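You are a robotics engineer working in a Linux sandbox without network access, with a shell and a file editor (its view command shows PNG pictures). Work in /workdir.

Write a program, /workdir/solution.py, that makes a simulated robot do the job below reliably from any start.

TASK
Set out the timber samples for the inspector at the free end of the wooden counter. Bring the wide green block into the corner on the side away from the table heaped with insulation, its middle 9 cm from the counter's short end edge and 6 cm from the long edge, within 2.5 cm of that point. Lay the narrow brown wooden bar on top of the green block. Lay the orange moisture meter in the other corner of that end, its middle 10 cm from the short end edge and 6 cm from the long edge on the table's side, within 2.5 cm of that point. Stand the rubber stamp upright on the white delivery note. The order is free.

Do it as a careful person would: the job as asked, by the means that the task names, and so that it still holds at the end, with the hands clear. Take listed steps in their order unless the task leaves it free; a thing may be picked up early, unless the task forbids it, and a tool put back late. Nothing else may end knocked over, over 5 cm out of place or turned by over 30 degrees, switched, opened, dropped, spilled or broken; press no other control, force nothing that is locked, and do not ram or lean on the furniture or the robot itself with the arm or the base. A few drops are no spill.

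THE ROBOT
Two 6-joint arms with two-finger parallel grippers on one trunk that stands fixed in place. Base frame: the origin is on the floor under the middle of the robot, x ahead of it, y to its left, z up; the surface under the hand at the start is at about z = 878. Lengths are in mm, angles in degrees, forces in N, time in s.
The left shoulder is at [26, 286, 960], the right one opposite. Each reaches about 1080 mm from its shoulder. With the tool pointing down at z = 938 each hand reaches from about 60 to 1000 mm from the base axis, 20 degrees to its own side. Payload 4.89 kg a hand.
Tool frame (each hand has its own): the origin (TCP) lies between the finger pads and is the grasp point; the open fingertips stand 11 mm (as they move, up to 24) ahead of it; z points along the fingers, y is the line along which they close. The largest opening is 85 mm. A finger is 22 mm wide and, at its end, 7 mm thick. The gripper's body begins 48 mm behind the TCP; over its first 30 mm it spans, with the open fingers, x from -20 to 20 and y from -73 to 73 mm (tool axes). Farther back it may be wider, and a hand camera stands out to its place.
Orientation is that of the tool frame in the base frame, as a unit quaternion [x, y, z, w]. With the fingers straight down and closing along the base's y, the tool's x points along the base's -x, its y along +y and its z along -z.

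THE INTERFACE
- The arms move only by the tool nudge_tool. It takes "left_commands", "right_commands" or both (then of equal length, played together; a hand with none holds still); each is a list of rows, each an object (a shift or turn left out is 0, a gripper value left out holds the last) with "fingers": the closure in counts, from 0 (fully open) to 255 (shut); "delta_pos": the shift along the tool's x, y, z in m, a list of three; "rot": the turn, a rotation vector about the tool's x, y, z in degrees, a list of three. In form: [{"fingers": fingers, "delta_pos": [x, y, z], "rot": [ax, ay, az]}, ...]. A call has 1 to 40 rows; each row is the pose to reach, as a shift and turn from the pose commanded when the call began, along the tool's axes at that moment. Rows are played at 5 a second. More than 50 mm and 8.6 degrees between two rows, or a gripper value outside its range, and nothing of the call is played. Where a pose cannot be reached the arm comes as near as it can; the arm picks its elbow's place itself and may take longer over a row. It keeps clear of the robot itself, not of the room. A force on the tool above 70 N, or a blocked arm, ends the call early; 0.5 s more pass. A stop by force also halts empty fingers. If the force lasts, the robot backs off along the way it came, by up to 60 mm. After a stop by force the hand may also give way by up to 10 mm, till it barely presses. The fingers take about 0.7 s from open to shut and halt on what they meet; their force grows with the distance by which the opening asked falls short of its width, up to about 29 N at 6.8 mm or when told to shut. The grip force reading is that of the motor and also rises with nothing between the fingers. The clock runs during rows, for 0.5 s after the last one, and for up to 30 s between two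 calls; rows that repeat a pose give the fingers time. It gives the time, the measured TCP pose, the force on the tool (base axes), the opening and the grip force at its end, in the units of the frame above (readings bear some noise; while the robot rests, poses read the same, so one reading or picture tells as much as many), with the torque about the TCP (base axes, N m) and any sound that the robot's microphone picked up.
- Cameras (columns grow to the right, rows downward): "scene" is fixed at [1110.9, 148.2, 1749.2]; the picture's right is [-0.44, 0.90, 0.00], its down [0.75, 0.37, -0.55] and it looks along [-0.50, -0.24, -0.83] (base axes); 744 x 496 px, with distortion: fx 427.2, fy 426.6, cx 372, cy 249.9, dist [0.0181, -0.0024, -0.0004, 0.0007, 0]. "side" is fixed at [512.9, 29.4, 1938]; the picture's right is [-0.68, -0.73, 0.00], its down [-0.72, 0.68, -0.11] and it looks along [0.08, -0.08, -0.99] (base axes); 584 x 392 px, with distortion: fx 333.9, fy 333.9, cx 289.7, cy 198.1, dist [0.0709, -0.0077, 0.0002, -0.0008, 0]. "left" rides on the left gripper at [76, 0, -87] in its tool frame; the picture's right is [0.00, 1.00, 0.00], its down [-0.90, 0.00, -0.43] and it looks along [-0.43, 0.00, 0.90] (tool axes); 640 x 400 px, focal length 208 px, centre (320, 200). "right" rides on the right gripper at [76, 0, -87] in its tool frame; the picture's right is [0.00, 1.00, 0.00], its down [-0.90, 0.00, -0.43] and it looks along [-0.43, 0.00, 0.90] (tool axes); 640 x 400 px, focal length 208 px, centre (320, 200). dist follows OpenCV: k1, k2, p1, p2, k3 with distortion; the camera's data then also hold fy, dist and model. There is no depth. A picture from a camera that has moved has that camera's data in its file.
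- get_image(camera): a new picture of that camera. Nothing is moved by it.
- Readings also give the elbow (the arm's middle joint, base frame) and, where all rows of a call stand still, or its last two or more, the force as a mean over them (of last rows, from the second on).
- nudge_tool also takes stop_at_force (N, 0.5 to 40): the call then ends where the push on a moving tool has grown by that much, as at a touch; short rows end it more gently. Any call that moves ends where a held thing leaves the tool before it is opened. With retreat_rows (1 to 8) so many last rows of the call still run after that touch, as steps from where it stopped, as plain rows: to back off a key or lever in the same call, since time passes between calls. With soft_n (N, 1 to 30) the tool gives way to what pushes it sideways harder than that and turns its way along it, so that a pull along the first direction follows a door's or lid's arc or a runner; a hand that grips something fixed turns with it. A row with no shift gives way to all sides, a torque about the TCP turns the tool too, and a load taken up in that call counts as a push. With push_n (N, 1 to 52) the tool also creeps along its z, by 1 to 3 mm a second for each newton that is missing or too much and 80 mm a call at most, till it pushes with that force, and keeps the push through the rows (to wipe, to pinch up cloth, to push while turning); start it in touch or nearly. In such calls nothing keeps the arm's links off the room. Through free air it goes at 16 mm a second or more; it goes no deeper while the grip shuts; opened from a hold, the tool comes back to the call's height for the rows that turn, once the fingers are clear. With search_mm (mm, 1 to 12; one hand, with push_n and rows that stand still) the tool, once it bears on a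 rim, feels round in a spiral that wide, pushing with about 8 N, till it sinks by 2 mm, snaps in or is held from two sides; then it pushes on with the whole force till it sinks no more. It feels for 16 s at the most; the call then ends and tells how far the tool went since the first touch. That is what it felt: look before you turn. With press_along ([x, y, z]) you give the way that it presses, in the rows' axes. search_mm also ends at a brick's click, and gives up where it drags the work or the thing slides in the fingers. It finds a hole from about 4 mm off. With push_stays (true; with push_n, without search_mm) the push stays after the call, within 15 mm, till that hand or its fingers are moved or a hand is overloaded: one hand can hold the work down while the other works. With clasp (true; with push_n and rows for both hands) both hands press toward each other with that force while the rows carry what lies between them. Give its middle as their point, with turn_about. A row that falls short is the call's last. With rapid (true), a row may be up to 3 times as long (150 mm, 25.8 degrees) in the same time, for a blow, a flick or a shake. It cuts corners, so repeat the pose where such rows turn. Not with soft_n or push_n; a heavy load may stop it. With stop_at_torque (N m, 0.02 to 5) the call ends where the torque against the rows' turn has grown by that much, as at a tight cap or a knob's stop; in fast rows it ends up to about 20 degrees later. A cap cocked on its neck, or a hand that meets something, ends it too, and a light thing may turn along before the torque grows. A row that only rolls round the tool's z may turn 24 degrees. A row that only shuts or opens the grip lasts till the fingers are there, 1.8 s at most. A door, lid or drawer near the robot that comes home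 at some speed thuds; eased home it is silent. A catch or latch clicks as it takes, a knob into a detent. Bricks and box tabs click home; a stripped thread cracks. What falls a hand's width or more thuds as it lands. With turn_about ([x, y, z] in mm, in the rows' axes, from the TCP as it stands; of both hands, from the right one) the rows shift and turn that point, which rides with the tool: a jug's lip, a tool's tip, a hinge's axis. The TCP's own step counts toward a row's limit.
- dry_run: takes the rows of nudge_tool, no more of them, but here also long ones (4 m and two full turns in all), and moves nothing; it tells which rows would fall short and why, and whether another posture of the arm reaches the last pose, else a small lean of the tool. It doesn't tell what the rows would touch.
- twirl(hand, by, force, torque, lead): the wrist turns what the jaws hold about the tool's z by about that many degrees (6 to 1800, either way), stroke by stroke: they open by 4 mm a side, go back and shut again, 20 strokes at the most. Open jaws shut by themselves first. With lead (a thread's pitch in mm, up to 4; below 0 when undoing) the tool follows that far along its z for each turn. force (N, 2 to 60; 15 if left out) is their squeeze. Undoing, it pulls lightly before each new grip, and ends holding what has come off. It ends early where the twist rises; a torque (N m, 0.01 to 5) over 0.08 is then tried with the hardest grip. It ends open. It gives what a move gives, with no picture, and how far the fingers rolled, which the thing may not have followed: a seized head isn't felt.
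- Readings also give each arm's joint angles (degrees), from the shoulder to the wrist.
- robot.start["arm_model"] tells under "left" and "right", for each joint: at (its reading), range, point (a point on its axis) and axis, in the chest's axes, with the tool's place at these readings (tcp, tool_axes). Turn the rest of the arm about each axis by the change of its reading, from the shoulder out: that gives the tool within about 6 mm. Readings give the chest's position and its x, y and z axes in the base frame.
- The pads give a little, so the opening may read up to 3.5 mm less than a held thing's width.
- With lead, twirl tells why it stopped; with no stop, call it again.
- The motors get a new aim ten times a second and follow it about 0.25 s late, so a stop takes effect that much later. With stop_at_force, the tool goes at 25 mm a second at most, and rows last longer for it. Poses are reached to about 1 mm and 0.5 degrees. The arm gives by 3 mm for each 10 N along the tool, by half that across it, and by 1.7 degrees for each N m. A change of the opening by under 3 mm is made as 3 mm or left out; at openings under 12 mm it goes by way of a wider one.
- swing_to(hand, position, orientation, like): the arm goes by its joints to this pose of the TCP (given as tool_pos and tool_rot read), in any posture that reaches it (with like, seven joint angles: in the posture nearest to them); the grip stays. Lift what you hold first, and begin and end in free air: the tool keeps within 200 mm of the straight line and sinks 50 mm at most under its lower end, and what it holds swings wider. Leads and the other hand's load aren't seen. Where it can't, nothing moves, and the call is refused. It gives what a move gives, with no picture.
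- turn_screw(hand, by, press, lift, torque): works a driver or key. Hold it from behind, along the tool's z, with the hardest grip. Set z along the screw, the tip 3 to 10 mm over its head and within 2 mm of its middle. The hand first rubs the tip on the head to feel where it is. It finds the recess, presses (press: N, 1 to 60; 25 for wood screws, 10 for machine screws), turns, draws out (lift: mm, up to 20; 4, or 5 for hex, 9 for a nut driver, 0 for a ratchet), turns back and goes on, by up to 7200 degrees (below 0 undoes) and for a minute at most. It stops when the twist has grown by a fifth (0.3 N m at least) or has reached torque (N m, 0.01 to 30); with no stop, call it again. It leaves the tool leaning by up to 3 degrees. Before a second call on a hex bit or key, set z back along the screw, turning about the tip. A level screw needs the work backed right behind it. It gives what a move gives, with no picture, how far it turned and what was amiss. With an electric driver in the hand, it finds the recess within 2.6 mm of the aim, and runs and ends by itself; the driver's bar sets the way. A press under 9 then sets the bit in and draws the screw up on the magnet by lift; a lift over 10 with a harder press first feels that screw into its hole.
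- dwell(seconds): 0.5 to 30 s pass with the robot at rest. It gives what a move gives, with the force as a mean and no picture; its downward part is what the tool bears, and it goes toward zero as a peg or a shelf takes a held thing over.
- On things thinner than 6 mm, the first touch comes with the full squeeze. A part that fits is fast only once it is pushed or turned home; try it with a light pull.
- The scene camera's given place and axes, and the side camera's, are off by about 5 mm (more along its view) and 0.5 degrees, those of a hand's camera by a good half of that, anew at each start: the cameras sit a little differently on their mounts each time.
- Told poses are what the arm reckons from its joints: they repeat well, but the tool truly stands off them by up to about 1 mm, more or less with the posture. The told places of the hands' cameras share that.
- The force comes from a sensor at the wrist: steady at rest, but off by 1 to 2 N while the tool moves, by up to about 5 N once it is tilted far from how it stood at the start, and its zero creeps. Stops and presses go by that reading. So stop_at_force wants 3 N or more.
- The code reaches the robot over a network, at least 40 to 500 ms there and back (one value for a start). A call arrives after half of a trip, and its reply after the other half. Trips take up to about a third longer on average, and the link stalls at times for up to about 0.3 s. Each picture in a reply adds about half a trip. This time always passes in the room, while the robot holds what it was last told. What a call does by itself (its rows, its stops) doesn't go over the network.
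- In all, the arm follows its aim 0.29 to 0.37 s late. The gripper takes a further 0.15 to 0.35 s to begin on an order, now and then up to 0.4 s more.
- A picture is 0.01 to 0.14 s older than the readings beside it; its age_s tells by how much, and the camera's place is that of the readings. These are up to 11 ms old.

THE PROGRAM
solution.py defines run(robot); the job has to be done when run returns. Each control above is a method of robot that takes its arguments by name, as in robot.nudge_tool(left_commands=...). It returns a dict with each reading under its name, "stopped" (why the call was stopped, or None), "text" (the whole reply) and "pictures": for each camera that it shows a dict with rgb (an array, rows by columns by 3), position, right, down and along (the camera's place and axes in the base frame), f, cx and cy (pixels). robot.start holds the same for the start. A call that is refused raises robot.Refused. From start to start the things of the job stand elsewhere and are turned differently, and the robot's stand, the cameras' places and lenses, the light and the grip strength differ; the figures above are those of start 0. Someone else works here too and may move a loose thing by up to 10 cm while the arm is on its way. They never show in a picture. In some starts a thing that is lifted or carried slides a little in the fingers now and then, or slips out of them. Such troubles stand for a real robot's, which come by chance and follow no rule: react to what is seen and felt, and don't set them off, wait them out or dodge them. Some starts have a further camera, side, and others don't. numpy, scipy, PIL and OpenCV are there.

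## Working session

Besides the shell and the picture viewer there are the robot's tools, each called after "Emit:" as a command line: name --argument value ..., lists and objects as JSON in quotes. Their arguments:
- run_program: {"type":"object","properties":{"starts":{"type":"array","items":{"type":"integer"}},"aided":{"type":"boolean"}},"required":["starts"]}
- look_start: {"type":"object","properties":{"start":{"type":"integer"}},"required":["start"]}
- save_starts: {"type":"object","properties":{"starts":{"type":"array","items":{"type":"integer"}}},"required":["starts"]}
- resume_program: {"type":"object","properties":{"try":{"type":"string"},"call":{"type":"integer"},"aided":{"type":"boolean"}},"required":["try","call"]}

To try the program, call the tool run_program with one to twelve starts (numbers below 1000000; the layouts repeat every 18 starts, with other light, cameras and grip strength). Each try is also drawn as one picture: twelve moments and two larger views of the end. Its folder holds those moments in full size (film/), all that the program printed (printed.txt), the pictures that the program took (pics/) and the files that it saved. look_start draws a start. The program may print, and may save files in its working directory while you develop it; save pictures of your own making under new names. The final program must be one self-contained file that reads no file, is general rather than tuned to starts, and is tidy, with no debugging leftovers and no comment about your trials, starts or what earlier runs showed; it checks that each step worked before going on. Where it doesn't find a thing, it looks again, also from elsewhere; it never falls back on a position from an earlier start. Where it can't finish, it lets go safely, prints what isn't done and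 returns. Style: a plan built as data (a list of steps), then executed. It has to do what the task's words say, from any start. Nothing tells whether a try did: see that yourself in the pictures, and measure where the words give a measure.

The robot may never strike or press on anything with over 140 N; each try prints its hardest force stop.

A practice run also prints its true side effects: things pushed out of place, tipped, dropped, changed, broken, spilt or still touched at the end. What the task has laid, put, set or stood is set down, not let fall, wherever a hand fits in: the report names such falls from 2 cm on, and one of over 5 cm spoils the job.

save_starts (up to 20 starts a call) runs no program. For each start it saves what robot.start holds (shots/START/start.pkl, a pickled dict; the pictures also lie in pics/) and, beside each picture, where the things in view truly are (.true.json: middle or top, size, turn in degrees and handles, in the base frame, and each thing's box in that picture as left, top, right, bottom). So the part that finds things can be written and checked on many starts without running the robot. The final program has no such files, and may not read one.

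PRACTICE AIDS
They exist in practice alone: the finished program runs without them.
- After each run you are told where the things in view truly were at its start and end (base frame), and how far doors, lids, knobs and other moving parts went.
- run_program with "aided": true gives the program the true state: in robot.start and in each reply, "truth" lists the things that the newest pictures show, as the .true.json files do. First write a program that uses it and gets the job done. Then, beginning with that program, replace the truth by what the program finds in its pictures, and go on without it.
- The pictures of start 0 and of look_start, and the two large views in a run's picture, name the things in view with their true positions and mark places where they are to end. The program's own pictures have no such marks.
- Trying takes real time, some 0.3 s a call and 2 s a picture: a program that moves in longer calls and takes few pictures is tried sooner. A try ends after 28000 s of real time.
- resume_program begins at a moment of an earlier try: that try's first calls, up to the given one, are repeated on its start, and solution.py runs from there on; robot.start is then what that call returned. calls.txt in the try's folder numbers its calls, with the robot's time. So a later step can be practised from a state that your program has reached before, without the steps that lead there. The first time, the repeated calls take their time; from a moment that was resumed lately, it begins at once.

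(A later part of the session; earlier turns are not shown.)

```bash
cd /workdir; python3 -c "
import json,pickle,glob
for s in range(18):
    d=pickle.load(open(f'shots/{s}/start.pkl','rb'))
    print('==',s,list(d['pictures']),d['left_tool_pos'],d['right_tool_pos'],d['chest position'], d['pictures']['scene']['position'], d['pictures']['scene']['rgb'].shape)
    seen={}
    for f in glob.glob(f'shots/{s}/pics/*.true.json'):
        t=json.load(open(f))
        for o in (t if isinstance(t,list) else t['things']):
            seen[o['name']]={k:v for k,v in o.items() if k not in('box','name')}
    for k in sorted(seen): print('  ',k,seen[k])
" | head -150
```

```text
== 0 ['scene', 'right', 'left', 'side'] [537.2, 160.4, 1114.2] [523.7, -199.4, 1153.0] [-0.0, 0.1, 960.0] [1110.9  148.2 1749.2] (496, 744, 3)
   counter frame {'centre': [687.0, 703.0, 439.0], 'size': [1907.0, 673.0, 878.0], 'yaw': -90.0, 'tilt': 0, 'foot_top_z': [0.0, 878.0]}
   delivery note {'centre': [720.0, -40.0, 878.0], 'corners': [[909.0, -120.0, 878.0], [813.0, 143.0, 878.0], [531.0, 40.0, 878.0], [627.0, -223.0, 878.0]], 'top_z': 879.0, 'own_corners': [[531.0, 40.0, 878.0], [627.0, -223.0, 878.0], [909.0, -120.0, 878.0], [813.0, 143.0, 878.0]], 'lies_open': 1.0}
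   moisture meter {'centre': [968.0, 109.0, 892.0], 'size': [56.0, 143.0, 28.0], 'yaw': 0.0, 'tilt': 0, 'foot_top_z': [878.0, 906.0]}
   rough cleat {'centre': [860.0, 232.0, 897.0], 'size': [140.0, 40.0, 38.0], 'yaw': -10.0, 'tilt': 0, 'foot_top_z': [878.0, 916.0]}
   rubber stamp {'centre': [475.0, -222.0, 917.0], 'size': [62.0, 32.0, 78.0], 'yaw': 43.0, 'tilt': 0, 'foot_top_z': [878.0, 956.0], 'handles': [[475.0, -222.0, 939.0]]}
   treated block {'centre': [404.0, 17.0, 897.0], 'size': [160.0, 89.0, 38.0], 'yaw': -90.0, 'tilt': 0, 'foot_top_z': [878.0, 916.0]}
== 1 ['scene', 'right', 'left', 'side'] [468.2, 74.3, 1167.1] [540.2, -319.6, 1169.6] [-0.0, 0.1, 960.2] [ 940.9  404.3 1740.5] (496, 744, 3)
   counter frame {'centre': [687.0, 553.0, 439.0], 'size': [1907.0, 673.0, 878.0], 'yaw': -90.0, 'tilt': 0, 'foot_top_z': [0.0, 878.0]}
   delivery note {'centre': [720.0, -190.0, 878.0], 'corners': [[909.0, -270.0, 878.0], [813.0, -7.0, 878.0], [531.0, -110.0, 878.0], [627.0, -373.0, 878.0]], 'top_z': 879.0, 'own_corners': [[531.0, -110.0, 878.0], [627.0, -373.0, 878.0], [909.0, -270.0, 878.0], [813.0, -7.0, 878.0]], 'lies_open': 1.0}
   moisture meter {'centre': [811.0, 114.0, 892.0], 'size': [56.0, 143.0, 28.0], 'yaw': 0.0, 'tilt': 0, 'foot_top_z': [878.0, 906.0]}
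   moisture meter power switch {'centre': [811.0, 73.0, 922.0], 'handles': [[811.0, 70.0, 930.0]], 'moves': 'turns', 'axis': [-1.0, 0.0, 0.0], 'pivot': [811.0, 80.0, 908.0], 'now': -0.0, 'shut_open': [0.0, 50.0]}
   rough cleat {'centre': [649.0, 150.0, 897.0], 'size': [140.0, 40.0, 38.0], 'yaw': -42.0, 'tilt': 0, 'foot_top_z': [878.0, 916.0]}
   rubber stamp {'centre': [445.0, -319.0, 917.0], 'size': [62.0, 32.0, 78.0], 'yaw': 96.0, 'tilt': 0, 'foot_top_z': [878.0, 956.0], 'handles': [[445.0, -319.0, 939.0]]}
   treated block {'centre': [470.0, 21.0, 897.0], 'size': [160.0, 89.0, 38.0], 'yaw': -90.0, 'tilt': 0, 'foot_top_z': [878.0, 916.0]}
== 2 ['scene', 'right', 'left', 'side'] [557.9, 320.1, 1190.1] [653.0, -282.1, 1068.1] [-0.0, 0.1, 959.9] [1113.6  -15.5 1683.2] (496, 744, 3)
   counter frame {'centre': [587.0, 754.0, 439.0], 'size': [1907.0, 673.0, 878.0], 'yaw': -90.0, 'tilt': 0, 'foot_top_z': [0.0, 878.0]}
   delivery note {'centre': [620.0, 10.0, 878.0], 'corners': [[809.0, -70.0, 878.0], [713.0, 193.0, 878.0], [431.0, 90.0, 878.0], [527.0, -173.0, 878.0]], 'top_z': 879.0, 'own_corners': [[431.0, 90.0, 878.0], [527.0, -173.0, 878.0], [809.0, -70.0, 878.0], [713.0, 193.0, 878.0]], 'lies_open': 1.0}
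   moisture meter {'centre': [846.0, 119.0, 892.0], 'size': [56.0, 143.0, 28.0], 'yaw': 0.0, 'tilt': 0, 'foot_top_z': [878.0, 906.0]}
   moisture meter power switch {'centre': [846.0, 79.0, 922.0], 'handles': [[846.0, 75.0, 930.0]], 'moves': 'turns', 'axis': [-1.0, 0.0, 0.0], 'pivot': [846.0, 85.0, 908.0], 'now': -0.0, 'shut_open': [0.0, 50.0]}
   rough cleat {'centre': [741.0, 312.0, 897.0], 'size': [140.0, 40.0, 38.0], 'yaw': 93.0, 'tilt': 0, 'foot_top_z': [878.0, 916.0]}
   rubber stamp {'centre': [276.0, 69.0, 917.0], 'size': [62.0, 32.0, 78.0], 'yaw': 91.0, 'tilt': 0, 'foot_top_z': [878.0, 956.0], 'handles': [[276.0, 69.0, 939.0]]}
   treated block {'centre': [300.0, 325.0, 897.0], 'size': [160.0, 89.0, 38.0], 'yaw': -90.0, 'tilt': 0, 'foot_top_z': [878.0, 916.0]}
== 3 ['scene', 'right', 'left', 'side'] [595.1, 407.3, 1136.3] [556.4, -63.8, 1098.5] [0.2, 0.2, 959.8] [1027.9 -295.8 1729.7] (496, 744, 3)
   counter frame {'centre': [637.0, 753.0, 439.0], 'size': [1907.0, 673.0, 878.0], 'yaw': -90.0, 'tilt': 0, 'foot_top_z': [0.0, 878.0]}
   delivery note {'centre': [670.0, 10.0, 878.0], 'corners': [[859.0, -70.0, 878.0], [763.0, 193.0, 878.0], [481.0, 90.0, 878.0], [577.0, -173.0, 878.0]], 'top_z': 879.0, 'own_corners': [[481.0, 90.0, 878.0], [577.0, -173.0, 878.0], [859.0, -70.0, 878.0], [763.0, 193.0, 878.0]], 'lies_open': 1.0}
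   flooring plank {'centre': [440.0, 730.0, 955.0], 'size': [760.0, 190.0, 14.0], 'yaw': -83.0, 'tilt': 0, 'foot_top_z': [948.0, 962.0]}
   moisture meter {'centre': [901.0, 172.0, 892.0], 'size': [56.0, 143.0, 28.0], 'yaw': 0.0, 'tilt': 0, 'foot_top_z': [878.0, 906.0]}
   moisture meter power switch {'centre': [901.0, 131.0, 922.0], 'handles': [[901.0, 128.0, 930.0]], 'moves': 'turns', 'axis': [-1.0, 0.0, 0.0], 'pivot': [901.0, 138.0, 908.0], 'now': -0.0, 'shut_open': [0.0, 50.0]}
   rough cleat {'centre': [827.0, 309.0, 897.0], 'size': [140.0, 40.0, 38.0], 'yaw': -162.0, 'tilt': 0, 'foot_top_z': [878.0, 916.0]}
   rubber stamp {'centre': [321.0, 142.0, 917.0], 'size': [62.0, 32.0, 78.0], 'yaw': 72.0, 'tilt': 0, 'foot_top_z': [878.0, 956.0], 'handles': [[321.0, 142.0, 939.0]]}
   treated block {'centre': [613.0, 288.0, 897.0], 'size': [160.0, 89.0, 38.0], 'yaw': -90.0, 'tilt': 0, 'foot_top_z': [878.0, 916.0]}
== 4 ['scene', 'right', 'left', 'side'] [462.3, 106.9, 1189.2] [440.7, -346.1, 1192.5] [-0.0, 0.1, 960.2] [1345.2  169.9 1510.2] (496, 744, 3)
   counter frame {'centre': [737.0, 603.0, 439.0], 'size': [1907.0, 673.0, 878.0], 'yaw': -90.0, 'tilt': 0, 'foot_top_z': [0.0, 878.0]}
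   delivery note {'centre': [770.0, -140.0, 878.0], 'corners': [[959.0, -220.0, 878.0], [863.0, 43.0, 878.0], [581.0, -60.0, 878.0], [677.0, -323.0, 878.0]], 'top_z': 879.0, 'own_corners': [[581.0, -60.0, 878.0], [677.0, -323.0, 878.0], [959.0, -220.0, 878.0], [863.0, 43.0, 878.0]], 'lies_open': 1.0}
   moisture meter {'centre': [1007.0, -18.0, 892.0], 'size': [56.0, 143.0, 28.0], 'yaw': 0.0, 'tilt': 0, 'foot_top_z': [878.0, 906.0]}
   rough cleat {'centre': [872.0, 160.0, 897.0], 'size': [140.0, 40.0, 38.0], 'yaw': -21.0, 'tilt': 0, 'foot_top_z': [878.0, 916.0]}
   rubber stamp {'centre': [433.0, -233.0, 917.0], 'size': [62.0, 32.0, 78.0], 'yaw': 87.0, 'tilt': 0, 'foot_top_z': [878.0, 956.0], 'handles': [[433.0, -233.0, 939.0]]}
   treated block {'centre': [521.0, -102.0, 897.0], 'size': [160.0, 89.0, 38.0], 'yaw': -90.0, 'tilt': 0, 'foot_top_z': [878.0, 916.0]}
== 5 ['scene', 'right', 'left', 'side'] [399.9, 555.5, 1199.6] [472.1, -302.7, 1152.0] [-0.0, 0.1, 960.0] [1188.8  891.9 1950.4] (496, 744, 3)
   counter frame {'centre': [687.0, 603.0, 439.0], 'size': [1907.0, 673.0, 878.0], 'yaw': -90.0, 'tilt': 0, 'foot_top_z': [0.0, 878.0]}
   delivery note {'centre': [720.0, -140.0, 878.0], 'corners': [[909.0, -220.0, 878.0], [813.0, 43.0, 878.0], [531.0, -60.0, 878.0], [627.0, -323.0, 878.0]], 'top_z': 879.0, 'own_corners': [[531.0, -60.0, 878.0], [627.0, -323.0, 878.0], [909.0, -220.0, 878.0], [813.0, 43.0, 878.0]], 'lies_open': 1.0}
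   flooring plank {'centre': [440.0, 900.0, 913.0], 'size': [1200.0, 190.0, 14.0], 'yaw': -87.0, 'tilt': 0, 'foot_top_z': [906.0, 920.0]}
   moisture meter {'centre': [983.0, 19.0, 892.0], 'size': [56.0, 143.0, 28.0], 'yaw': 0.0, 'tilt': 0, 'foot_top_z': [878.0, 906.0]}
   rough cleat {'centre': [825.0, 125.0, 897.0], 'size': [140.0, 40.0, 38.0], 'yaw': -40.0, 'tilt': 0, 'foot_top_z': [878.0, 916.0]}
   rubber stamp {'centre': [418.0, -295.0, 917.0], 'size': [62.0, 32.0, 78.0], 'yaw': -123.0, 'tilt': 0, 'foot_top_z': [878.0, 956.0], 'handles': [[418.0, -295.0, 939.0]]}
   treated block {'centre': [463.0, -140.0, 897.0], 'size': [160.0, 89.0, 38.0], 'yaw': -90.0, 'tilt': 0, 'foot_top_z': [878.0, 916.0]}
== 6 ['scene', 'right', 'left', 'side'] [607.1, 230.9, 1136.7] [551.8, -313.0, 1149.4] [-0.0, -0.1, 960.1] [1152.1  293.  1777.3] (496, 744, 3)
   counter frame {'centre': [737.0, 603.0, 439.0], 'size': [1907.0, 673.0, 878.0], 'yaw': -90.0, 'tilt': 0, 'foot_top_z': [0.0, 878.0]}
   delivery note {'centre': [770.0, -140.0, 878.0], 'corners': [[959.0, -220.0, 878.0], [863.0, 43.0, 878.0], [581.0, -60.0, 878.0], [677.0, -323.0, 878.0]], 'top_z': 879.0, 'own_corners': [[581.0, -60.0, 878.0], [677.0, -323.0, 878.0], [959.0, -220.0, 878.0], [863.0, 43.0, 878.0]], 'lies_open': 1.0}
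   flooring plank {'centre': [540.0, 580.0, 955.0], 'size': [760.0, 190.0, 14.0], 'yaw': -83.0, 'tilt': 0, 'foot_top_z': [948.0, 962.0]}
   moisture meter {'centre': [1027.0, 241.0, 892.0], 'size': [56.0, 143.0, 28.0], 'yaw': 0.0, 'tilt': 0, 'foot_top_z': [878.0, 906.0]}
   rough cleat {'centre': [858.0, 125.0, 897.0], 'size': [140.0, 40.0, 38.0], 'yaw': 106.0, 'tilt': 0, 'foot_top_z': [878.0, 916.0]}
   rubber stamp {'centre': [553.0, -290.0, 917.0], 'size': [62.0, 32.0, 78.0], 'yaw': 95.0, 'tilt': 0, 'foot_top_z': [878.0, 956.0], 'handles': [[553.0, -290.0, 939.0]]}
   treated block {'centre': [471.0, 45.0, 897.0], 'size': [160.0, 89.0, 38.0], 'yaw': -90.0, 'tilt': 0, 'foot_top_z': [878.0, 916.0]}
== 7 ['scene', 'right', 'left', 'side'] [379.9, 650.6, 1108.7] [549.0, -113.6, 1123.2] [0.1, -0.2, 960.0] [ 849.9 1086.1 1554.4] (496, 744, 3)
   counter frame {'centre': [637.0, 703.0, 439.0], 'size': [1907.0, 673.0, 878.0], 'yaw': -90.0, 'tilt': 0, 'foot_top_z': [0.0, 878.0]}
   delivery note {'centre': [670.0, -40.0, 878.0], 'corners': [[859.0, -120.0, 878.0], [763.0, 143.0, 878.0], [481.0, 40.0, 878.0], [577.0, -223.0, 878.0]], 'top_z': 879.0, 'own_corners': [[481.0, 40.0, 878.0], [577.0, -223.0, 878.0], [859.0, -120.0, 878.0], [763.0, 143.0, 878.0]], 'lies_open': 1.0}
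   flooring plank {'centre': [390.0, 1000.0, 913.0], 'size': [1200.0, 190.0, 14.0], 'yaw': -87.0, 'tilt': 0, 'foot_top_z': [906.0, 920.0]}
   moisture meter {'centre': [927.0, 499.0, 892.0], 'size': [56.0, 143.0, 28.0], 'yaw': 0.0, 'tilt': 0, 'foot_top_z': [878.0, 906.0]}
   rough cleat {'centre': [716.0, 226.0, 897.0], 'size': [140.0, 40.0, 38.0], 'yaw': -88.0, 'tilt': 0, 'foot_top_z': [878.0, 916.0]}
   rubber stamp {'centre': [426.0, -66.0, 917.0], 'size': [62.0, 32.0, 78.0], 'yaw': 90.0, 'tilt': 0, 'foot_top_z': [878.0, 956.0], 'handles': [[426.0, -66.0, 939.0]]}
   treated block {'centre': [391.0, 120.0, 897.0], 'size': [160.0, 89.0, 38.0], 'yaw': -90.0, 'tilt': 0, 'foot_top_z': [878.0, 916.0]}
== 8 ['scene', 'right', 'left', 'side'] [524.9, 323.2, 1194.1] [539.8, -150.7, 1167.9] [0.0, 0.2, 959.9] [1034.5 -463.3 1598.4] (496, 744, 3)
   counter frame {'centre': [637.0, 703.0, 439.0], 'size': [1907.0, 673.0, 878.0], 'yaw': -90.0, 'tilt': 0, 'foot_top_z': [0.0, 878.0]}
   delivery note {'centre': [670.0, -40.0, 878.0], 'corners': [[859.0, -120.0, 878.0], [763.0, 143.0, 878.0], [481.0, 40.0, 878.0], [577.0, -223.0, 878.0]], 'top_z': 879.0, 'own_corners': [[481.0, 40.0, 878.0], [577.0, -223.0, 878.0], [859.0, -120.0, 878.0], [763.0, 143.0, 878.0]], 'lies_open': 1.0}
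   flooring plank {'centre': [460.0, 675.0, 941.0], 'size': [710.0, 190.0, 14.0], 'yaw': -85.0, 'tilt': 0, 'foot_top_z': [934.0, 948.0]}
   moisture meter {'centre': [709.0, 218.0, 892.0], 'size': [56.0, 143.0, 28.0], 'yaw': 0.0, 'tilt': 0, 'foot_top_z': [878.0, 906.0]}
   moisture meter power switch {'centre': [709.0, 178.0, 922.0], 'handles': [[709.0, 174.0, 930.0]], 'moves': 'turns', 'axis': [-1.0, 0.0, 0.0], 'pivot': [709.0, 184.0, 908.0], 'now': -0.0, 'shut_open': [0.0, 50.0]}
   rough cleat {'centre': [844.0, 226.0, 897.0], 'size': [140.0, 40.0, 38.0], 'yaw': 101.0, 'tilt': 0, 'foot_top_z': [878.0, 916.0]}
   rubber stamp {'centre': [338.0, -22.0, 917.0], 'size': [62.0, 32.0, 78.0], 'yaw': 170.0, 'tilt': 0, 'foot_top_z': [878.0, 956.0], 'handles': [[338.0, -22.0, 939.0]]}
   treated block {'centre': [408.0, 195.0, 897.0], 'size': [160.0, 89.0, 38.0], 'yaw': -90.0, 'tilt': 0, 'foot_top_z': [878.0, 916.0]}
== 9 ['scene', 'right', 'left', 'side'] [494.6, 264.8, 1119.2] [511.9, -227.7, 1129.9] [0.2, -0.1, 959.9] [1105.   483.8 1645.9] (496, 744, 3)
   counter frame {'centre': [687.0, 753.0, 439.0], 'size': [1907.0, 673.0, 878.0], 'yaw': -90.0, 'tilt': 0, 'foot_top_z': [0.0, 878.0]}
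   delivery note {'centre': [720.0, 10.0, 878.0], 'corners': [[909.0, -70.0, 878.0], [813.0, 193.0, 878.0], [531.0, 90.0, 878.0], [627.0, -173.0, 878.0]], 'top_z': 879.0, 'own_corners': [[531.0, 90.0, 878.0], [627.0, -173.0, 878.0], [909.0, -70.0, 878.0], [813.0, 193.0, 878.0]], 'lies_open': 1.0}
   moisture meter {'centre': [911.0, 274.0, 892.0], 'size': [56.0, 143.0, 28.0], 'yaw': 0.0, 'tilt': 0, 'foot_top_z': [878.0, 906.0]}
   rough cleat {'centre': [833.0, 317.0, 897.0], 'size': [140.0, 40.0, 38.0], 'yaw': -83.0, 'tilt': 0, 'foot_top_z': [878.0, 916.0]}
   rubber stamp {'centre': [471.0, -152.0, 917.0], 'size': [62.0, 32.0, 78.0], 'yaw': -68.0, 'tilt': 0, 'foot_top_z': [878.0, 956.0], 'handles': [[471.0, -152.0, 939.0]]}
   treated block {'centre': [389.0, 41.0, 897.0], 'size': [160.0, 89.0, 38.0], 'yaw': -90.0, 'tilt': 0, 'foot_top_z': [878.0, 916.0]}
== 10 ['scene', 'right', 'left', 'side'] [509.0, 235.1, 1135.2] [519.4, -210.5, 1144.1] [-0.1, 0.0, 960.1] [ 863.9  531.1 1744.7] (496, 744, 3)
   counter frame {'centre': [687.0, 703.0, 439.0], 'size': [1907.0, 673.0, 878.0], 'yaw': -90.0, 'tilt': 0, 'foot_top_z': [0.0, 878.0]}
   delivery note {'centre': [720.0, -40.0, 878.0], 'corners': [[909.0, -120.0, 878.0], [813.0, 143.0, 878.0], [531.0, 40.0, 878.0], [627.0, -223.0, 878.0]], 'top_z': 879.0, 'own_corners': [[531.0, 40.0, 878.0], [627.0, -223.0, 878.0], [909.0, -120.0, 878.0], [813.0, 143.0, 878.0]], 'lies_open': 1.0}
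   moisture meter {'centre': [888.0, 220.0, 892.0], 'size': [56.0, 143.0, 28.0], 'yaw': 0.0, 'tilt': 0, 'foot_top_z': [878.0, 906.0]}
   moisture meter power switch {'centre': [888.0, 179.0, 922.0], 'handles': [[888.0, 176.0, 930.0]], 'moves': 'turns', 'axis': [-1.0, 0.0, 0.0], 'pivot': [888.0, 186.0, 908.0], 'now': -0.0, 'shut_open': [0.0, 50.0]}
   rough cleat {'centre': [666.0, 224.0, 897.0], 'size': [140.0, 40.0, 38.0], 'yaw': -39.0, 'tilt': 0, 'foot_top_z': [878.0, 916.0]}
   rubber stamp {'centre': [424.0, -102.0, 917.0], 'size': [62.0, 32.0, 78.0], 'yaw': 111.0, 'tilt': 0, 'foot_top_z': [878.0, 956.0], 'handles': [[424.0, -102.0, 939.0]]}
   treated block {'centre': [420.0, 65.0, 897.0], 'size': [160.0, 89.0, 38.0], 'yaw': -90.0, 'tilt': 0, 'foot_top_z': [878.0, 916.0]}
== 11 ['scene', 'right', 'left', 'side'] [542.4, 407.5, 1173.1] [653.2, -281.7, 1068.1] [0.1, -0.0, 960.0] [1222.6 -262.  1643.9] (496, 744, 3)
   counter frame {'centre': [587.0, 754.0, 439.0], 'size': [1907.0, 673.0, 878.0], 'yaw': -90.0, 'tilt': 0, 'foot_top_z': [0.0, 878.0]}
   delivery note {'centre': [620.0, 10.0, 878.0], 'corners': [[809.0, -70.0, 878.0], [713.0, 193.0, 878.0], [431.0, 90.0, 878.0], [527.0, -173.0, 878.0]], 'top_z': 879.0, 'own_corners': [[431.0, 90.0, 878.0], [527.0, -173.0, 878.0], [809.0, -70.0, 878.0], [713.0, 193.0, 878.0]], 'lies_open': 1.0}
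   flooring plank {'centre': [390.0, 730.0, 955.0], 'size': [760.0, 190.0, 14.0], 'yaw': -83.0, 'tilt': 0, 'foot_top_z': [948.0, 962.0]}
   moisture meter {'centre': [890.0, 528.0, 892.0], 'size': [56.0, 143.0, 28.0], 'yaw': 0.0, 'tilt': 0, 'foot_top_z': [878.0, 906.0]}
   moisture meter power switch {'centre': [890.0, 488.0, 922.0], 'handles': [[890.0, 484.0, 930.0]], 'moves': 'turns', 'axis': [-1.0, 0.0, 0.0], 'pivot': [890.0, 494.0, 908.0], 'now': -0.0, 'shut_open': [0.0, 50.0]}
   rough cleat {'centre': [640.0, 280.0, 897.0], 'size': [140.0, 40.0, 38.0], 'yaw': -64.0, 'tilt': 0, 'foot_top_z': [878.0, 916.0]}
   rubber stamp {'centre': [302.0, 49.0, 917.0], 'size': [62.0, 32.0, 78.0], 'yaw': -131.0, 'tilt': 0, 'foot_top_z': [878.0, 956.0], 'handles': [[302.0, 49.0, 939.0]]}
   treated block {'centre': [290.0, 318.0, 897.0], 'size': [160.0, 89.0, 38.0], 'yaw': -90.0, 'tilt': 0, 'foot_top_z': [878.0, 916.0]}
== 12 ['scene', 'right', 'left', 'side'] [556.1, 236.4, 1153.3] [598.7, -374.0, 1177.8] [0.0, 0.0, 960.1] [1195.9  -19.3 1746.1] (496, 744, 3)
   counter frame {'centre': [687.0, 603.0, 439.0], 'size': [1907.0, 673.0, 878.0], 'yaw': -90.0, 'tilt': 0, 'foot_top_z': [0.0, 878.0]}
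   delivery note {'centre': [720.0, -140.0, 878.0], 'corners': [[909.0, -220.0, 878.0], [813.0, 43.0, 878.0], [531.0, -60.0, 878.0], [627.0, -323.0, 878.0]], 'top_z': 879.0, 'own_corners': [[531.0, -60.0, 878.0], [627.0, -323.0, 878.0], [909.0, -220.0, 878.0], [813.0, 43.0, 878.0]], 'lies_open': 1.0}
   flooring plank {'centre': [510.0, 575.0, 941.0], 'size': [710.0, 190.0, 14.0], 'yaw': -85.0, 'tilt': 0, 'foot_top_z': [934.0, 948.0]}
   moisture meter {'centre': [883.0, 314.0, 892.0], 'size': [56.0, 143.0, 28.0], 'yaw': 0.0, 'tilt': 0, 'foot_top_z': [878.0, 906.0]}
   moisture meter power switch {'centre': [883.0, 273.0, 922.0], 'handles': [[883.0, 270.0, 930.0]], 'moves': 'turns', 'axis': [-1.0, 0.0, 0.0], 'pivot': [883.0, 280.0, 908.0], 'now': -0.0, 'shut_open': [0.0, 50.0]}
   rough cleat {'centre': [685.0, 187.0, 897.0], 'size': [140.0, 40.0, 38.0], 'yaw': 2.0, 'tilt': 0, 'foot_top_z': [878.0, 916.0]}
   rubber stamp {'centre': [493.0, -15.0, 917.0], 'size': [62.0, 32.0, 78.0], 'yaw': 77.0, 'tilt': 0, 'foot_top_z': [878.0, 956.0], 'handles': [[493.0, -15.0, 939.0]]}
   treated block {'centre': [399.0, -193.0, 897.0], 'size': [160.0, 89.0, 38.0], 'yaw': -90.0, 'tilt': 0, 'foot_top_z': [878.0, 916.0]}
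== 13 ['scene', 'right', 'left', 'side'] [552.6, 235.8, 1194.6] [543.8, -134.5, 1106.3] [0.0, -0.1, 960.0] [1607.5 -449.3 1694.7] (496, 744, 3)
   counter frame {'centre': [687.0, 653.0, 439.0], 'size': [1907.0, 673.0, 878.0], 'yaw': -90.0, 'tilt': 0, 'foot_top_z': [0.0, 878.0]}
   delivery note {'centre': [720.0, -90.0, 878.0], 'corners': [[909.0, -170.0, 878.0], [813.0, 93.0, 878.0], [531.0, -10.0, 878.0], [627.0, -273.0, 878.0]], 'top_z': 879.0, 'own_corners': [[531.0, -10.0, 878.0], [627.0, -273.0, 878.0], [909.0, -170.0, 878.0], [813.0, 93.0, 878.0]], 'lies_open': 1.0}
   flooring plank {'centre': [500.0, 585.0, 927.0], 'size': [870.0, 190.0, 14.0], 'yaw': -83.0, 'tilt': 0, 'foot_top_z': [920.0, 934.0]}
   moisture meter {'centre': [971.0, 300.0, 892.0], 'size': [56.0, 143.0, 28.0], 'yaw': 0.0, 'tilt': 0, 'foot_top_z': [878.0, 906.0]}
   rough cleat {'centre': [870.0, 168.0, 897.0], 'size': [140.0, 40.0, 38.0], 'yaw': 61.0, 'tilt': 0, 'foot_top_z': [878.0, 916.0]}
   rubber stamp {'centre': [434.0, 47.0, 917.0], 'size': [62.0, 32.0, 78.0], 'yaw': 166.0, 'tilt': 0, 'foot_top_z': [878.0, 956.0], 'handles': [[434.0, 47.0, 939.0]]}
   treated block {'centre': [446.0, 207.0, 897.0], 'size': [160.0, 89.0, 38.0], 'yaw': -90.0, 'tilt': 0, 'foot_top_z': [878.0, 916.0]}
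== 14 ['scene', 'right', 'left', 'side'] [665.4, 394.4, 1095.6] [524.1, -198.1, 1198.7] [0.0, 0.2, 960.0] [1073.6 -436.7 1732.5] (496, 744, 3)
   counter frame {'centre': [687.0, 653.0, 439.0], 'size': [1907.0, 673.0, 878.0], 'yaw': -90.0, 'tilt': 0, 'foot_top_z': [0.0, 878.0]}
   delivery note {'centre': [720.0, -90.0, 878.0], 'corners': [[909.0, -170.0, 878.0], [813.0, 93.0, 878.0], [531.0, -10.0, 878.0], [627.0, -273.0, 878.0]], 'top_z': 879.0, 'own_corners': [[531.0, -10.0, 878.0], [627.0, -273.0, 878.0], [909.0, -170.0, 878.0], [813.0, 93.0, 878.0]], 'lies_open': 1.0}
   flooring plank {'centre': [490.0, 630.0, 955.0], 'size': [760.0, 190.0, 14.0], 'yaw': -83.0, 'tilt': 0, 'foot_top_z': [948.0, 962.0]}
   moisture meter {'centre': [990.0, 383.0, 892.0], 'size': [56.0, 143.0, 28.0], 'yaw': 0.0, 'tilt': 0, 'foot_top_z': [878.0, 906.0]}
   moisture meter power switch {'centre': [990.0, 342.0, 922.0], 'handles': [[990.0, 339.0, 930.0]], 'moves': 'turns', 'axis': [-1.0, 0.0, 0.0], 'pivot': [990.0, 349.0, 908.0], 'now': -0.0, 'shut_open': [0.0, 50.0]}
   rough cleat {'centre': [738.0, 177.0, 897.0], 'size': [140.0, 40.0, 38.0], 'yaw': 90.0, 'tilt': 0, 'foot_top_z': [878.0, 916.0]}
   rubber stamp {'centre': [468.0, -270.0, 917.0], 'size': [62.0, 32.0, 78.0], 'yaw': 167.0, 'tilt': 0, 'foot_top_z': [878.0, 956.0], 'handles': [[468.0, -270.0, 939.0]]}
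   treated block {'centre': [438.0, 204.0, 897.0], 'size': [160.0, 89.0, 38.0], 'yaw': -90.0, 'tilt': 0, 'foot_top_z': [878.0, 916.0]}
== 15 ['scene', 'right', 'left', 'side'] [639.5, 303.2, 1120.9] [498.0, -258.2, 1199.5] [-0.1, 0.2, 959.8] [1123.8  229.  1711.1] (496, 744, 3)
   counter frame {'centre': [637.0, 653.0, 439.0], 'size': [1907.0, 673.0, 878.0], 'yaw': -90.0, 'tilt': 0, 'foot_top_z': [0.0, 878.0]}
   delivery note {'centre': [670.0, -90.0, 878.0], 'corners': [[859.0, -170.0, 878.0], [763.0, 93.0, 878.0], [481.0, -10.0, 878.0], [577.0, -273.0, 878.0]], 'top_z': 879.0, 'own_corners': [[481.0, -10.0, 878.0], [577.0, -273.0, 878.0], [859.0, -170.0, 878.0], [763.0, 93.0, 878.0]], 'lies_open': 1.0}
   flooring plank {'centre': [440.0, 630.0, 955.0], 'size': [760.0, 190.0, 14.0], 'yaw': -83.0, 'tilt': 0, 'foot_top_z': [948.0, 962.0]}
   moisture meter {'centre': [841.0, 169.0, 892.0], 'size': [56.0, 143.0, 28.0], 'yaw': 0.0, 'tilt': 0, 'foot_top_z': [878.0, 906.0]}
   moisture meter power switch {'centre': [841.0, 128.0, 922.0], 'handles': [[841.0, 125.0, 930.0]], 'moves': 'turns', 'axis': [-1.0, 0.0, 0.0], 'pivot': [841.0, 135.0, 908.0], 'now': -0.0, 'shut_open': [0.0, 50.0]}
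   rough cleat {'centre': [683.0, 260.0, 897.0], 'size': [140.0, 40.0, 38.0], 'yaw': 49.0, 'tilt': 0, 'foot_top_z': [878.0, 916.0]}
   rubber stamp {'centre': [422.0, -86.0, 917.0], 'size': [62.0, 32.0, 78.0], 'yaw': -132.0, 'tilt': 0, 'foot_top_z': [878.0, 956.0], 'handles': [[422.0, -86.0, 939.0]]}
   treated block {'centre': [434.0, 75.0, 897.0], 'size': [160.0, 89.0, 38.0], 'yaw': -90.0, 'tilt': 0, 'foot_top_z': [878.0, 916.0]}
== 16 ['scene', 'right', 'left', 'side'] [460.7, 112.3, 1176.9] [623.2, -412.8, 1139.0] [-0.1, -0.1, 960.0] [1052.1 -233.8 1773. ] (496, 744, 3)
   counter frame {'centre': [637.0, 553.0, 439.0], 'size': [1907.0, 673.0, 878.0], 'yaw': -90.0, 'tilt': 0, 'foot_top_z': [0.0, 878.0]}
   delivery note {'centre': [670.0, -190.0, 878.0], 'corners': [[859.0, -270.0, 878.0], [763.0, -7.0, 878.0], [481.0, -110.0, 878.0], [577.0, -373.0, 878.0]], 'top_z': 879.0, 'own_corners': [[481.0, -110.0, 878.0], [577.0, -373.0, 878.0], [859.0, -270.0, 878.0], [763.0, -7.0, 878.0]], 'lies_open': 1.0}
   flooring plank {'centre': [450.0, 485.0, 927.0], 'size': [870.0, 190.0, 14.0], 'yaw': -83.0, 'tilt': 0, 'foot_top_z': [920.0, 934.0]}
   moisture meter {'centre': [805.0, 175.0, 892.0], 'size': [56.0, 143.0, 28.0], 'yaw': 0.0, 'tilt': 0, 'foot_top_z': [878.0, 906.0]}
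   moisture meter power switch {'centre': [805.0, 135.0, 922.0], 'handles': [[805.0, 131.0, 930.0]], 'moves': 'turns', 'axis': [-1.0, 0.0, 0.0], 'pivot': [805.0, 141.0, 908.0], 'now': -0.0, 'shut_open': [0.0, 50.0]}
   rough cleat {'centre': [677.0, 69.0, 897.0], 'size': [140.0, 40.0, 38.0], 'yaw': 129.0, 'tilt': 0, 'foot_top_z': [878.0, 916.0]}
   rubber stamp {'centre': [325.0, -192.0, 917.0], 'size': [62.0, 32.0, 78.0], 'yaw': 108.0, 'tilt': 0, 'foot_top_z': [878.0, 956.0], 'handles': [[325.0, -192.0, 939.0]]}
   treated block {'centre': [343.0, 2.0, 897.0], 'size': [160.0, 89.0, 38.0], 'yaw': -90.0, 'tilt': 0, 'foot_top_z': [878.0, 916.0]}
== 17 ['scene', 'right', 'left', 'side'] [571.0, 518.3, 1100.8] [546.9, -119.8, 1145.9] [0.0, -0.0, 960.1] [1075.1  151.7 1835.8] (496, 744, 3)
   counter frame {'centre': [637.0, 754.0, 439.0], 'size': [1907.0, 673.0, 878.0], 'yaw': -90.0, 'tilt': 0, 'foot_top_z': [0.0, 878.0]}
   delivery note {'centre': [670.0, 10.0, 878.0], 'corners': [[859.0, -70.0, 878.0], [763.0, 193.0, 878.0], [481.0, 90.0, 878.0], [577.0, -173.0, 878.0]], 'top_z': 879.0, 'own_corners': [[481.0, 90.0, 878.0], [577.0, -173.0, 878.0], [859.0, -70.0, 878.0], [763.0, 193.0, 878.0]], 'lies_open': 1.0}
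   flooring plank {'centre': [440.0, 730.0, 955.0], 'size': [760.0, 190.0, 14.0], 'yaw': -83.0, 'tilt': 0, 'foot_top_z': [948.0, 962.0]}
   moisture meter {'centre': [705.0, 415.0, 892.0], 'size': [56.0, 143.0, 28.0], 'yaw': 0.0, 'tilt': 0, 'foot_top_z': [878.0, 906.0]}
   moisture meter power switch {'centre': [705.0, 375.0, 922.0], 'handles': [[705.0, 371.0, 930.0]], 'moves': 'turns', 'axis': [-1.0, 0.0, 0.0], 'pivot': [705.0, 381.0, 908.0], 'now': -0.0, 'shut_open': [0.0, 50.0]}
   rough cleat {'centre': [628.0, 294.0, 897.0], 'size': [140.0, 40.0, 38.0], 'yaw': 104.0, 'tilt': 0, 'foot_top_z': [878.0, 916.0]}
   rubber stamp {'centre': [417.0, -3.0, 917.0], 'size': [62.0, 32.0, 78.0], 'yaw': 127.0, 'tilt': 0, 'foot_top_z': [878.0, 956.0], 'handles': [[417.0, -3.0, 939.0]]}
   treated block {'centre': [347.0, 315.0, 897.0], 'size': [160.0, 89.0, 38.0], 'yaw': -90.0, 'tilt': 0, 'foot_top_z': [878.0, 916.0]}
```

```bash
cd /workdir; mkdir -p dev; cat > dev/mont.py <<'E'
import sys
from PIL import Image, ImageDraw
def mont(files,out,cols,w,labels=None):
    ims=[Image.open(f).convert('RGB') if isinstance(f,str) else Image.fromarray(f) for f in files]
    h=max(int(i.height*w/i.width) for i in ims)
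    rows=(len(ims)+cols-1)//cols
    M=Image.new('RGB',(cols*w,rows*h))
    for k,i in enumerate(ims):
        M.paste(i.resize((w,int(i.height*w/i.width)),Image.LANCZOS),((k%cols)*w,(k//cols)*h))
        ImageDraw.Draw(M).text(((k%cols)*w+3,(k//cols)*h+3),str(labels[k] if labels else files[k] if isinstance(files[k],str) else k),fill=(255,0,0))
    M.save(out)
if __name__=='__main__':
    mont(sys.argv[4:],sys.argv[1],int(sys.argv[2]),int(sys.argv[3]))
E
python3 dev/mont.py dev/m1.png 3 620 shots/{0,1,2,3,4,5,6,7,8}/pics/000_scene.png;python3 dev/mont.py dev/m2.png 3 620 shots/{9,10,11,12,13,14,15,16,17}/pics/000_scene.png
```

```text
(no output)
```

View /workdir/dev/m1.png

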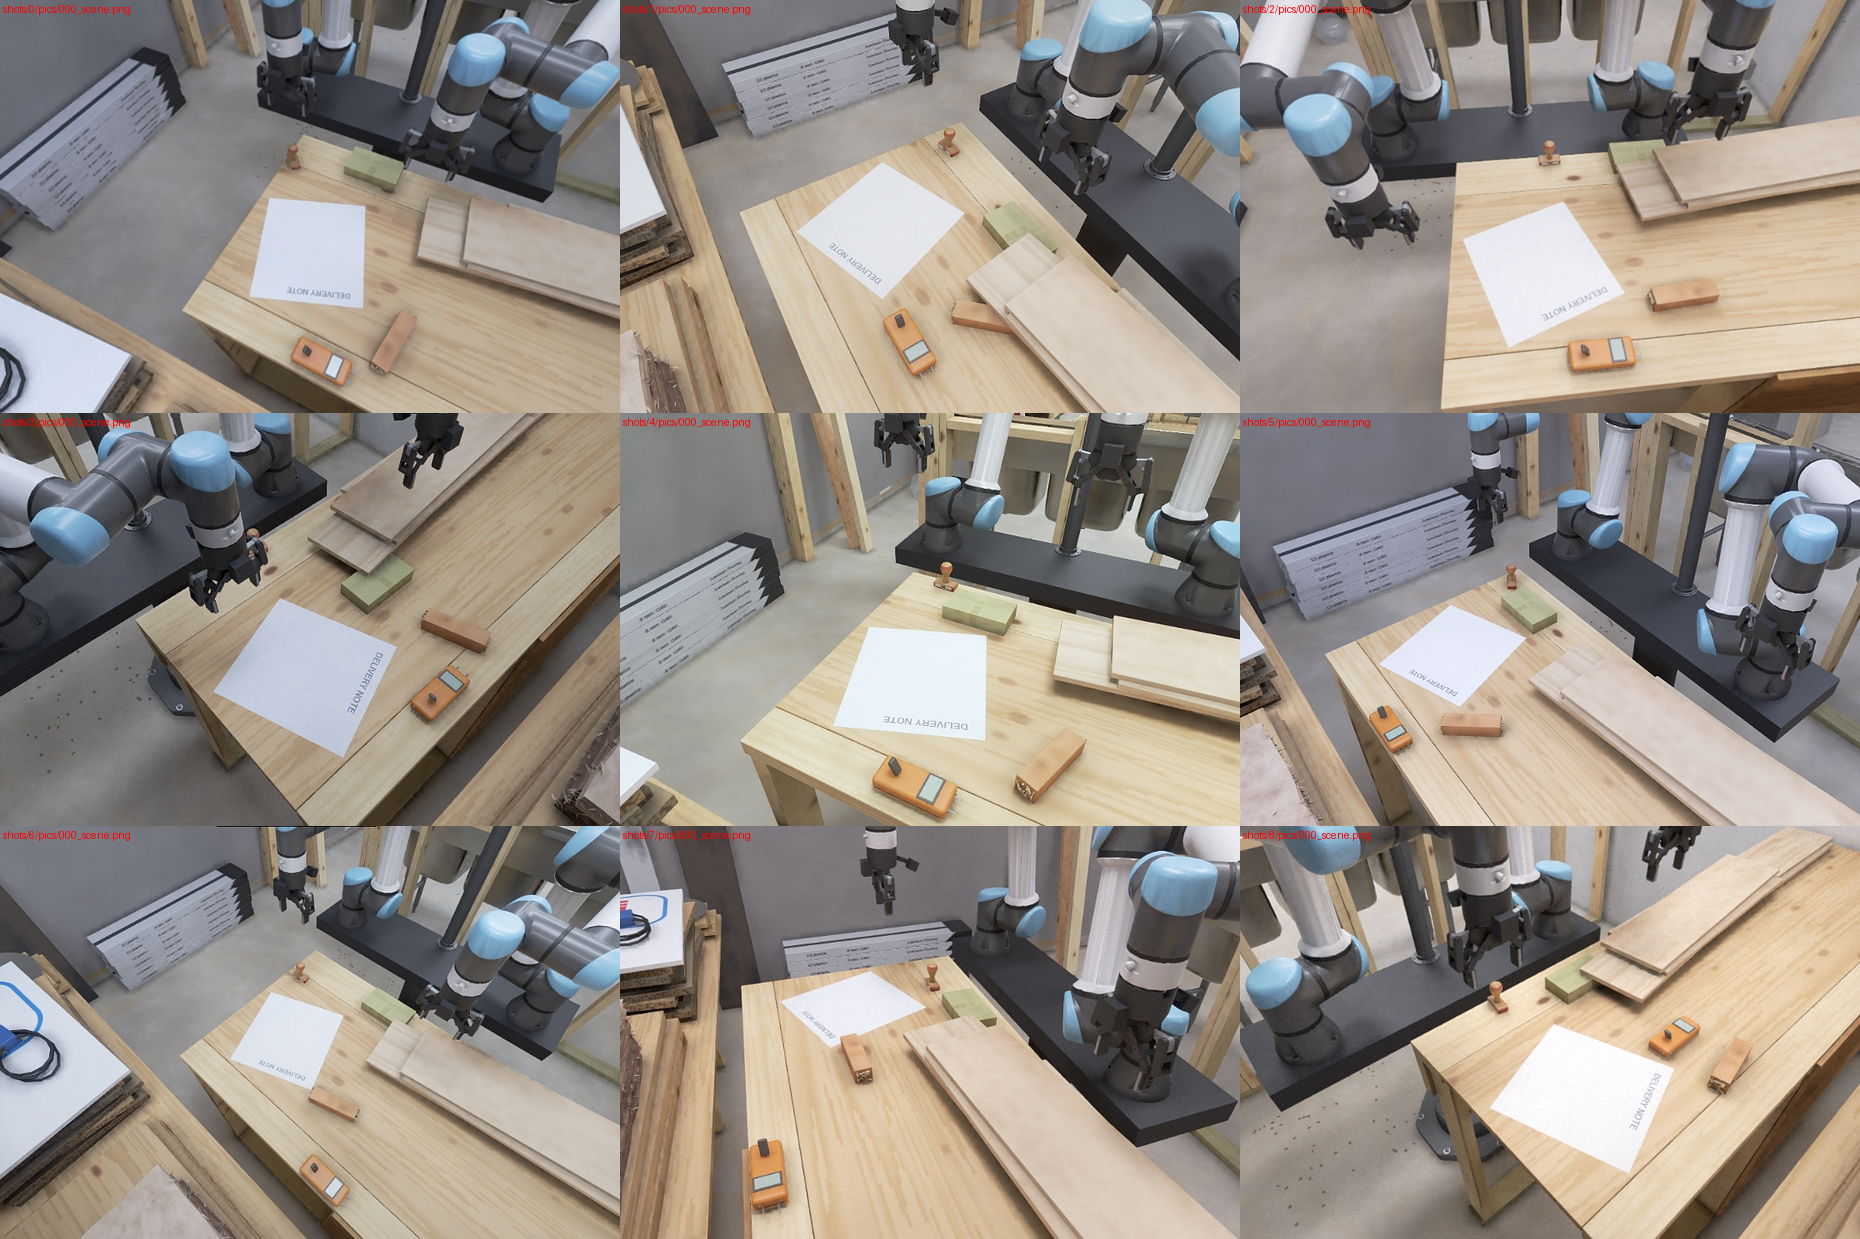

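View /workdir/dev/m2.png

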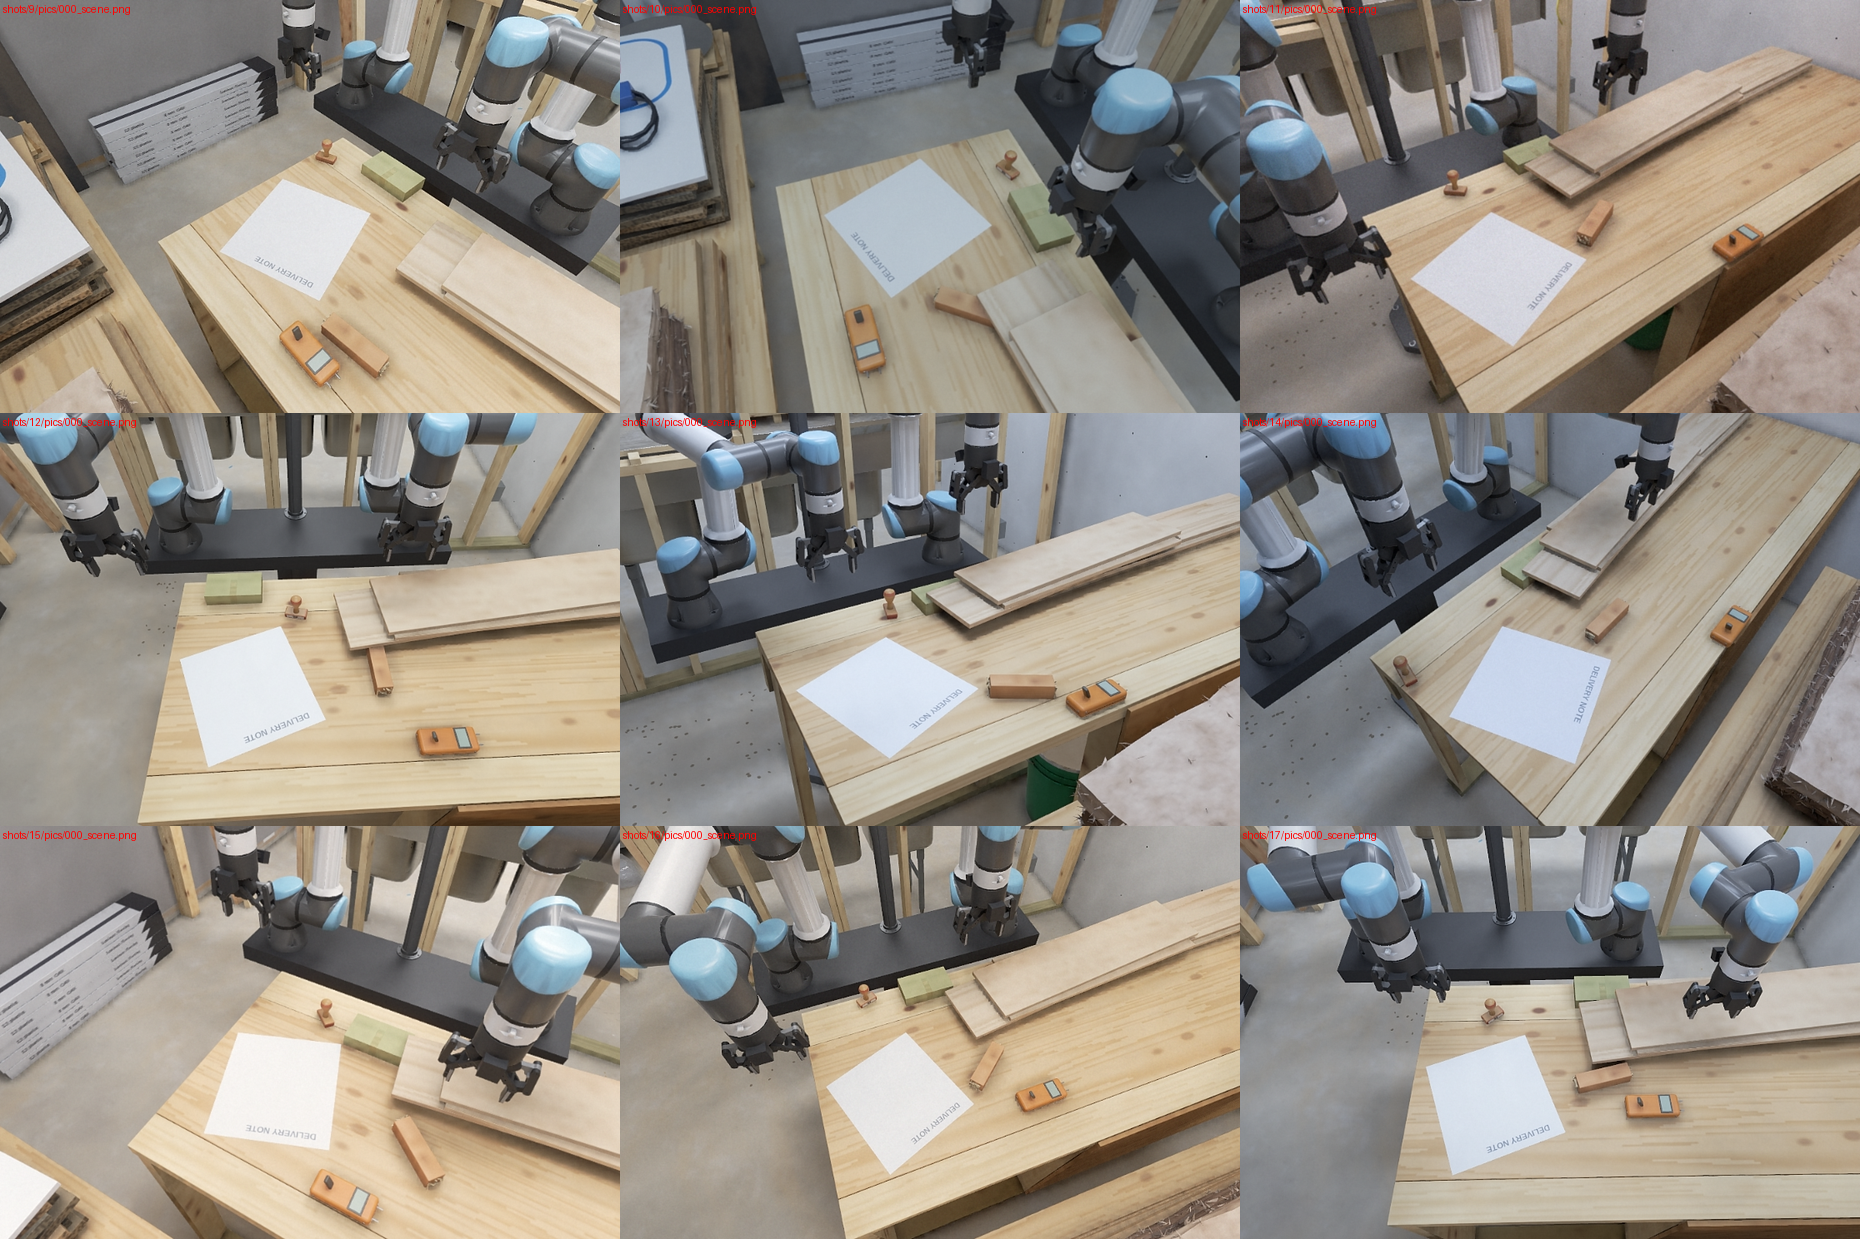

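```bash
cd /workdir; python3 dev/mont.py dev/m1.png 3 640 shots/{1,3,10,12,13,14,17,11,2}/pics/000_left.png; python3 - <<'E'
import json,cv2,numpy as np
import sys; sys.path.insert(0,'dev')
from mont import mont
from PIL import Image
ims=[]
for name in ['moisture meter','rubber stamp','rough cleat']:
  for s,c in [(4,'scene'),(2,'scene'),(13,'scene'),(7,'scene'),(17,'right'),(10,'left')]:
    t=json.load(open(f'shots/{s}/pics/000_{c}.true.json'))['things']
    b=[o['box'] for o in t if o['name']==name]
    if not b: ims.append(np.zeros((120,120,3),np.uint8)); continue
    b=b[0]
    im=Image.open(f'shots/{s}/pics/000_{c}.png').convert('RGB')
    cx,cy=(b[0]+b[2])//2,(b[1]+b[3])//2; r=max(b[2]-b[0],b[3]-b[1])//2+12
    ims.append(np.array(im.crop((cx-r,cy-r,cx+r,cy+r))))
mont(ims,'dev/m2.png',6,300)
E
```

```text
(no output)
```

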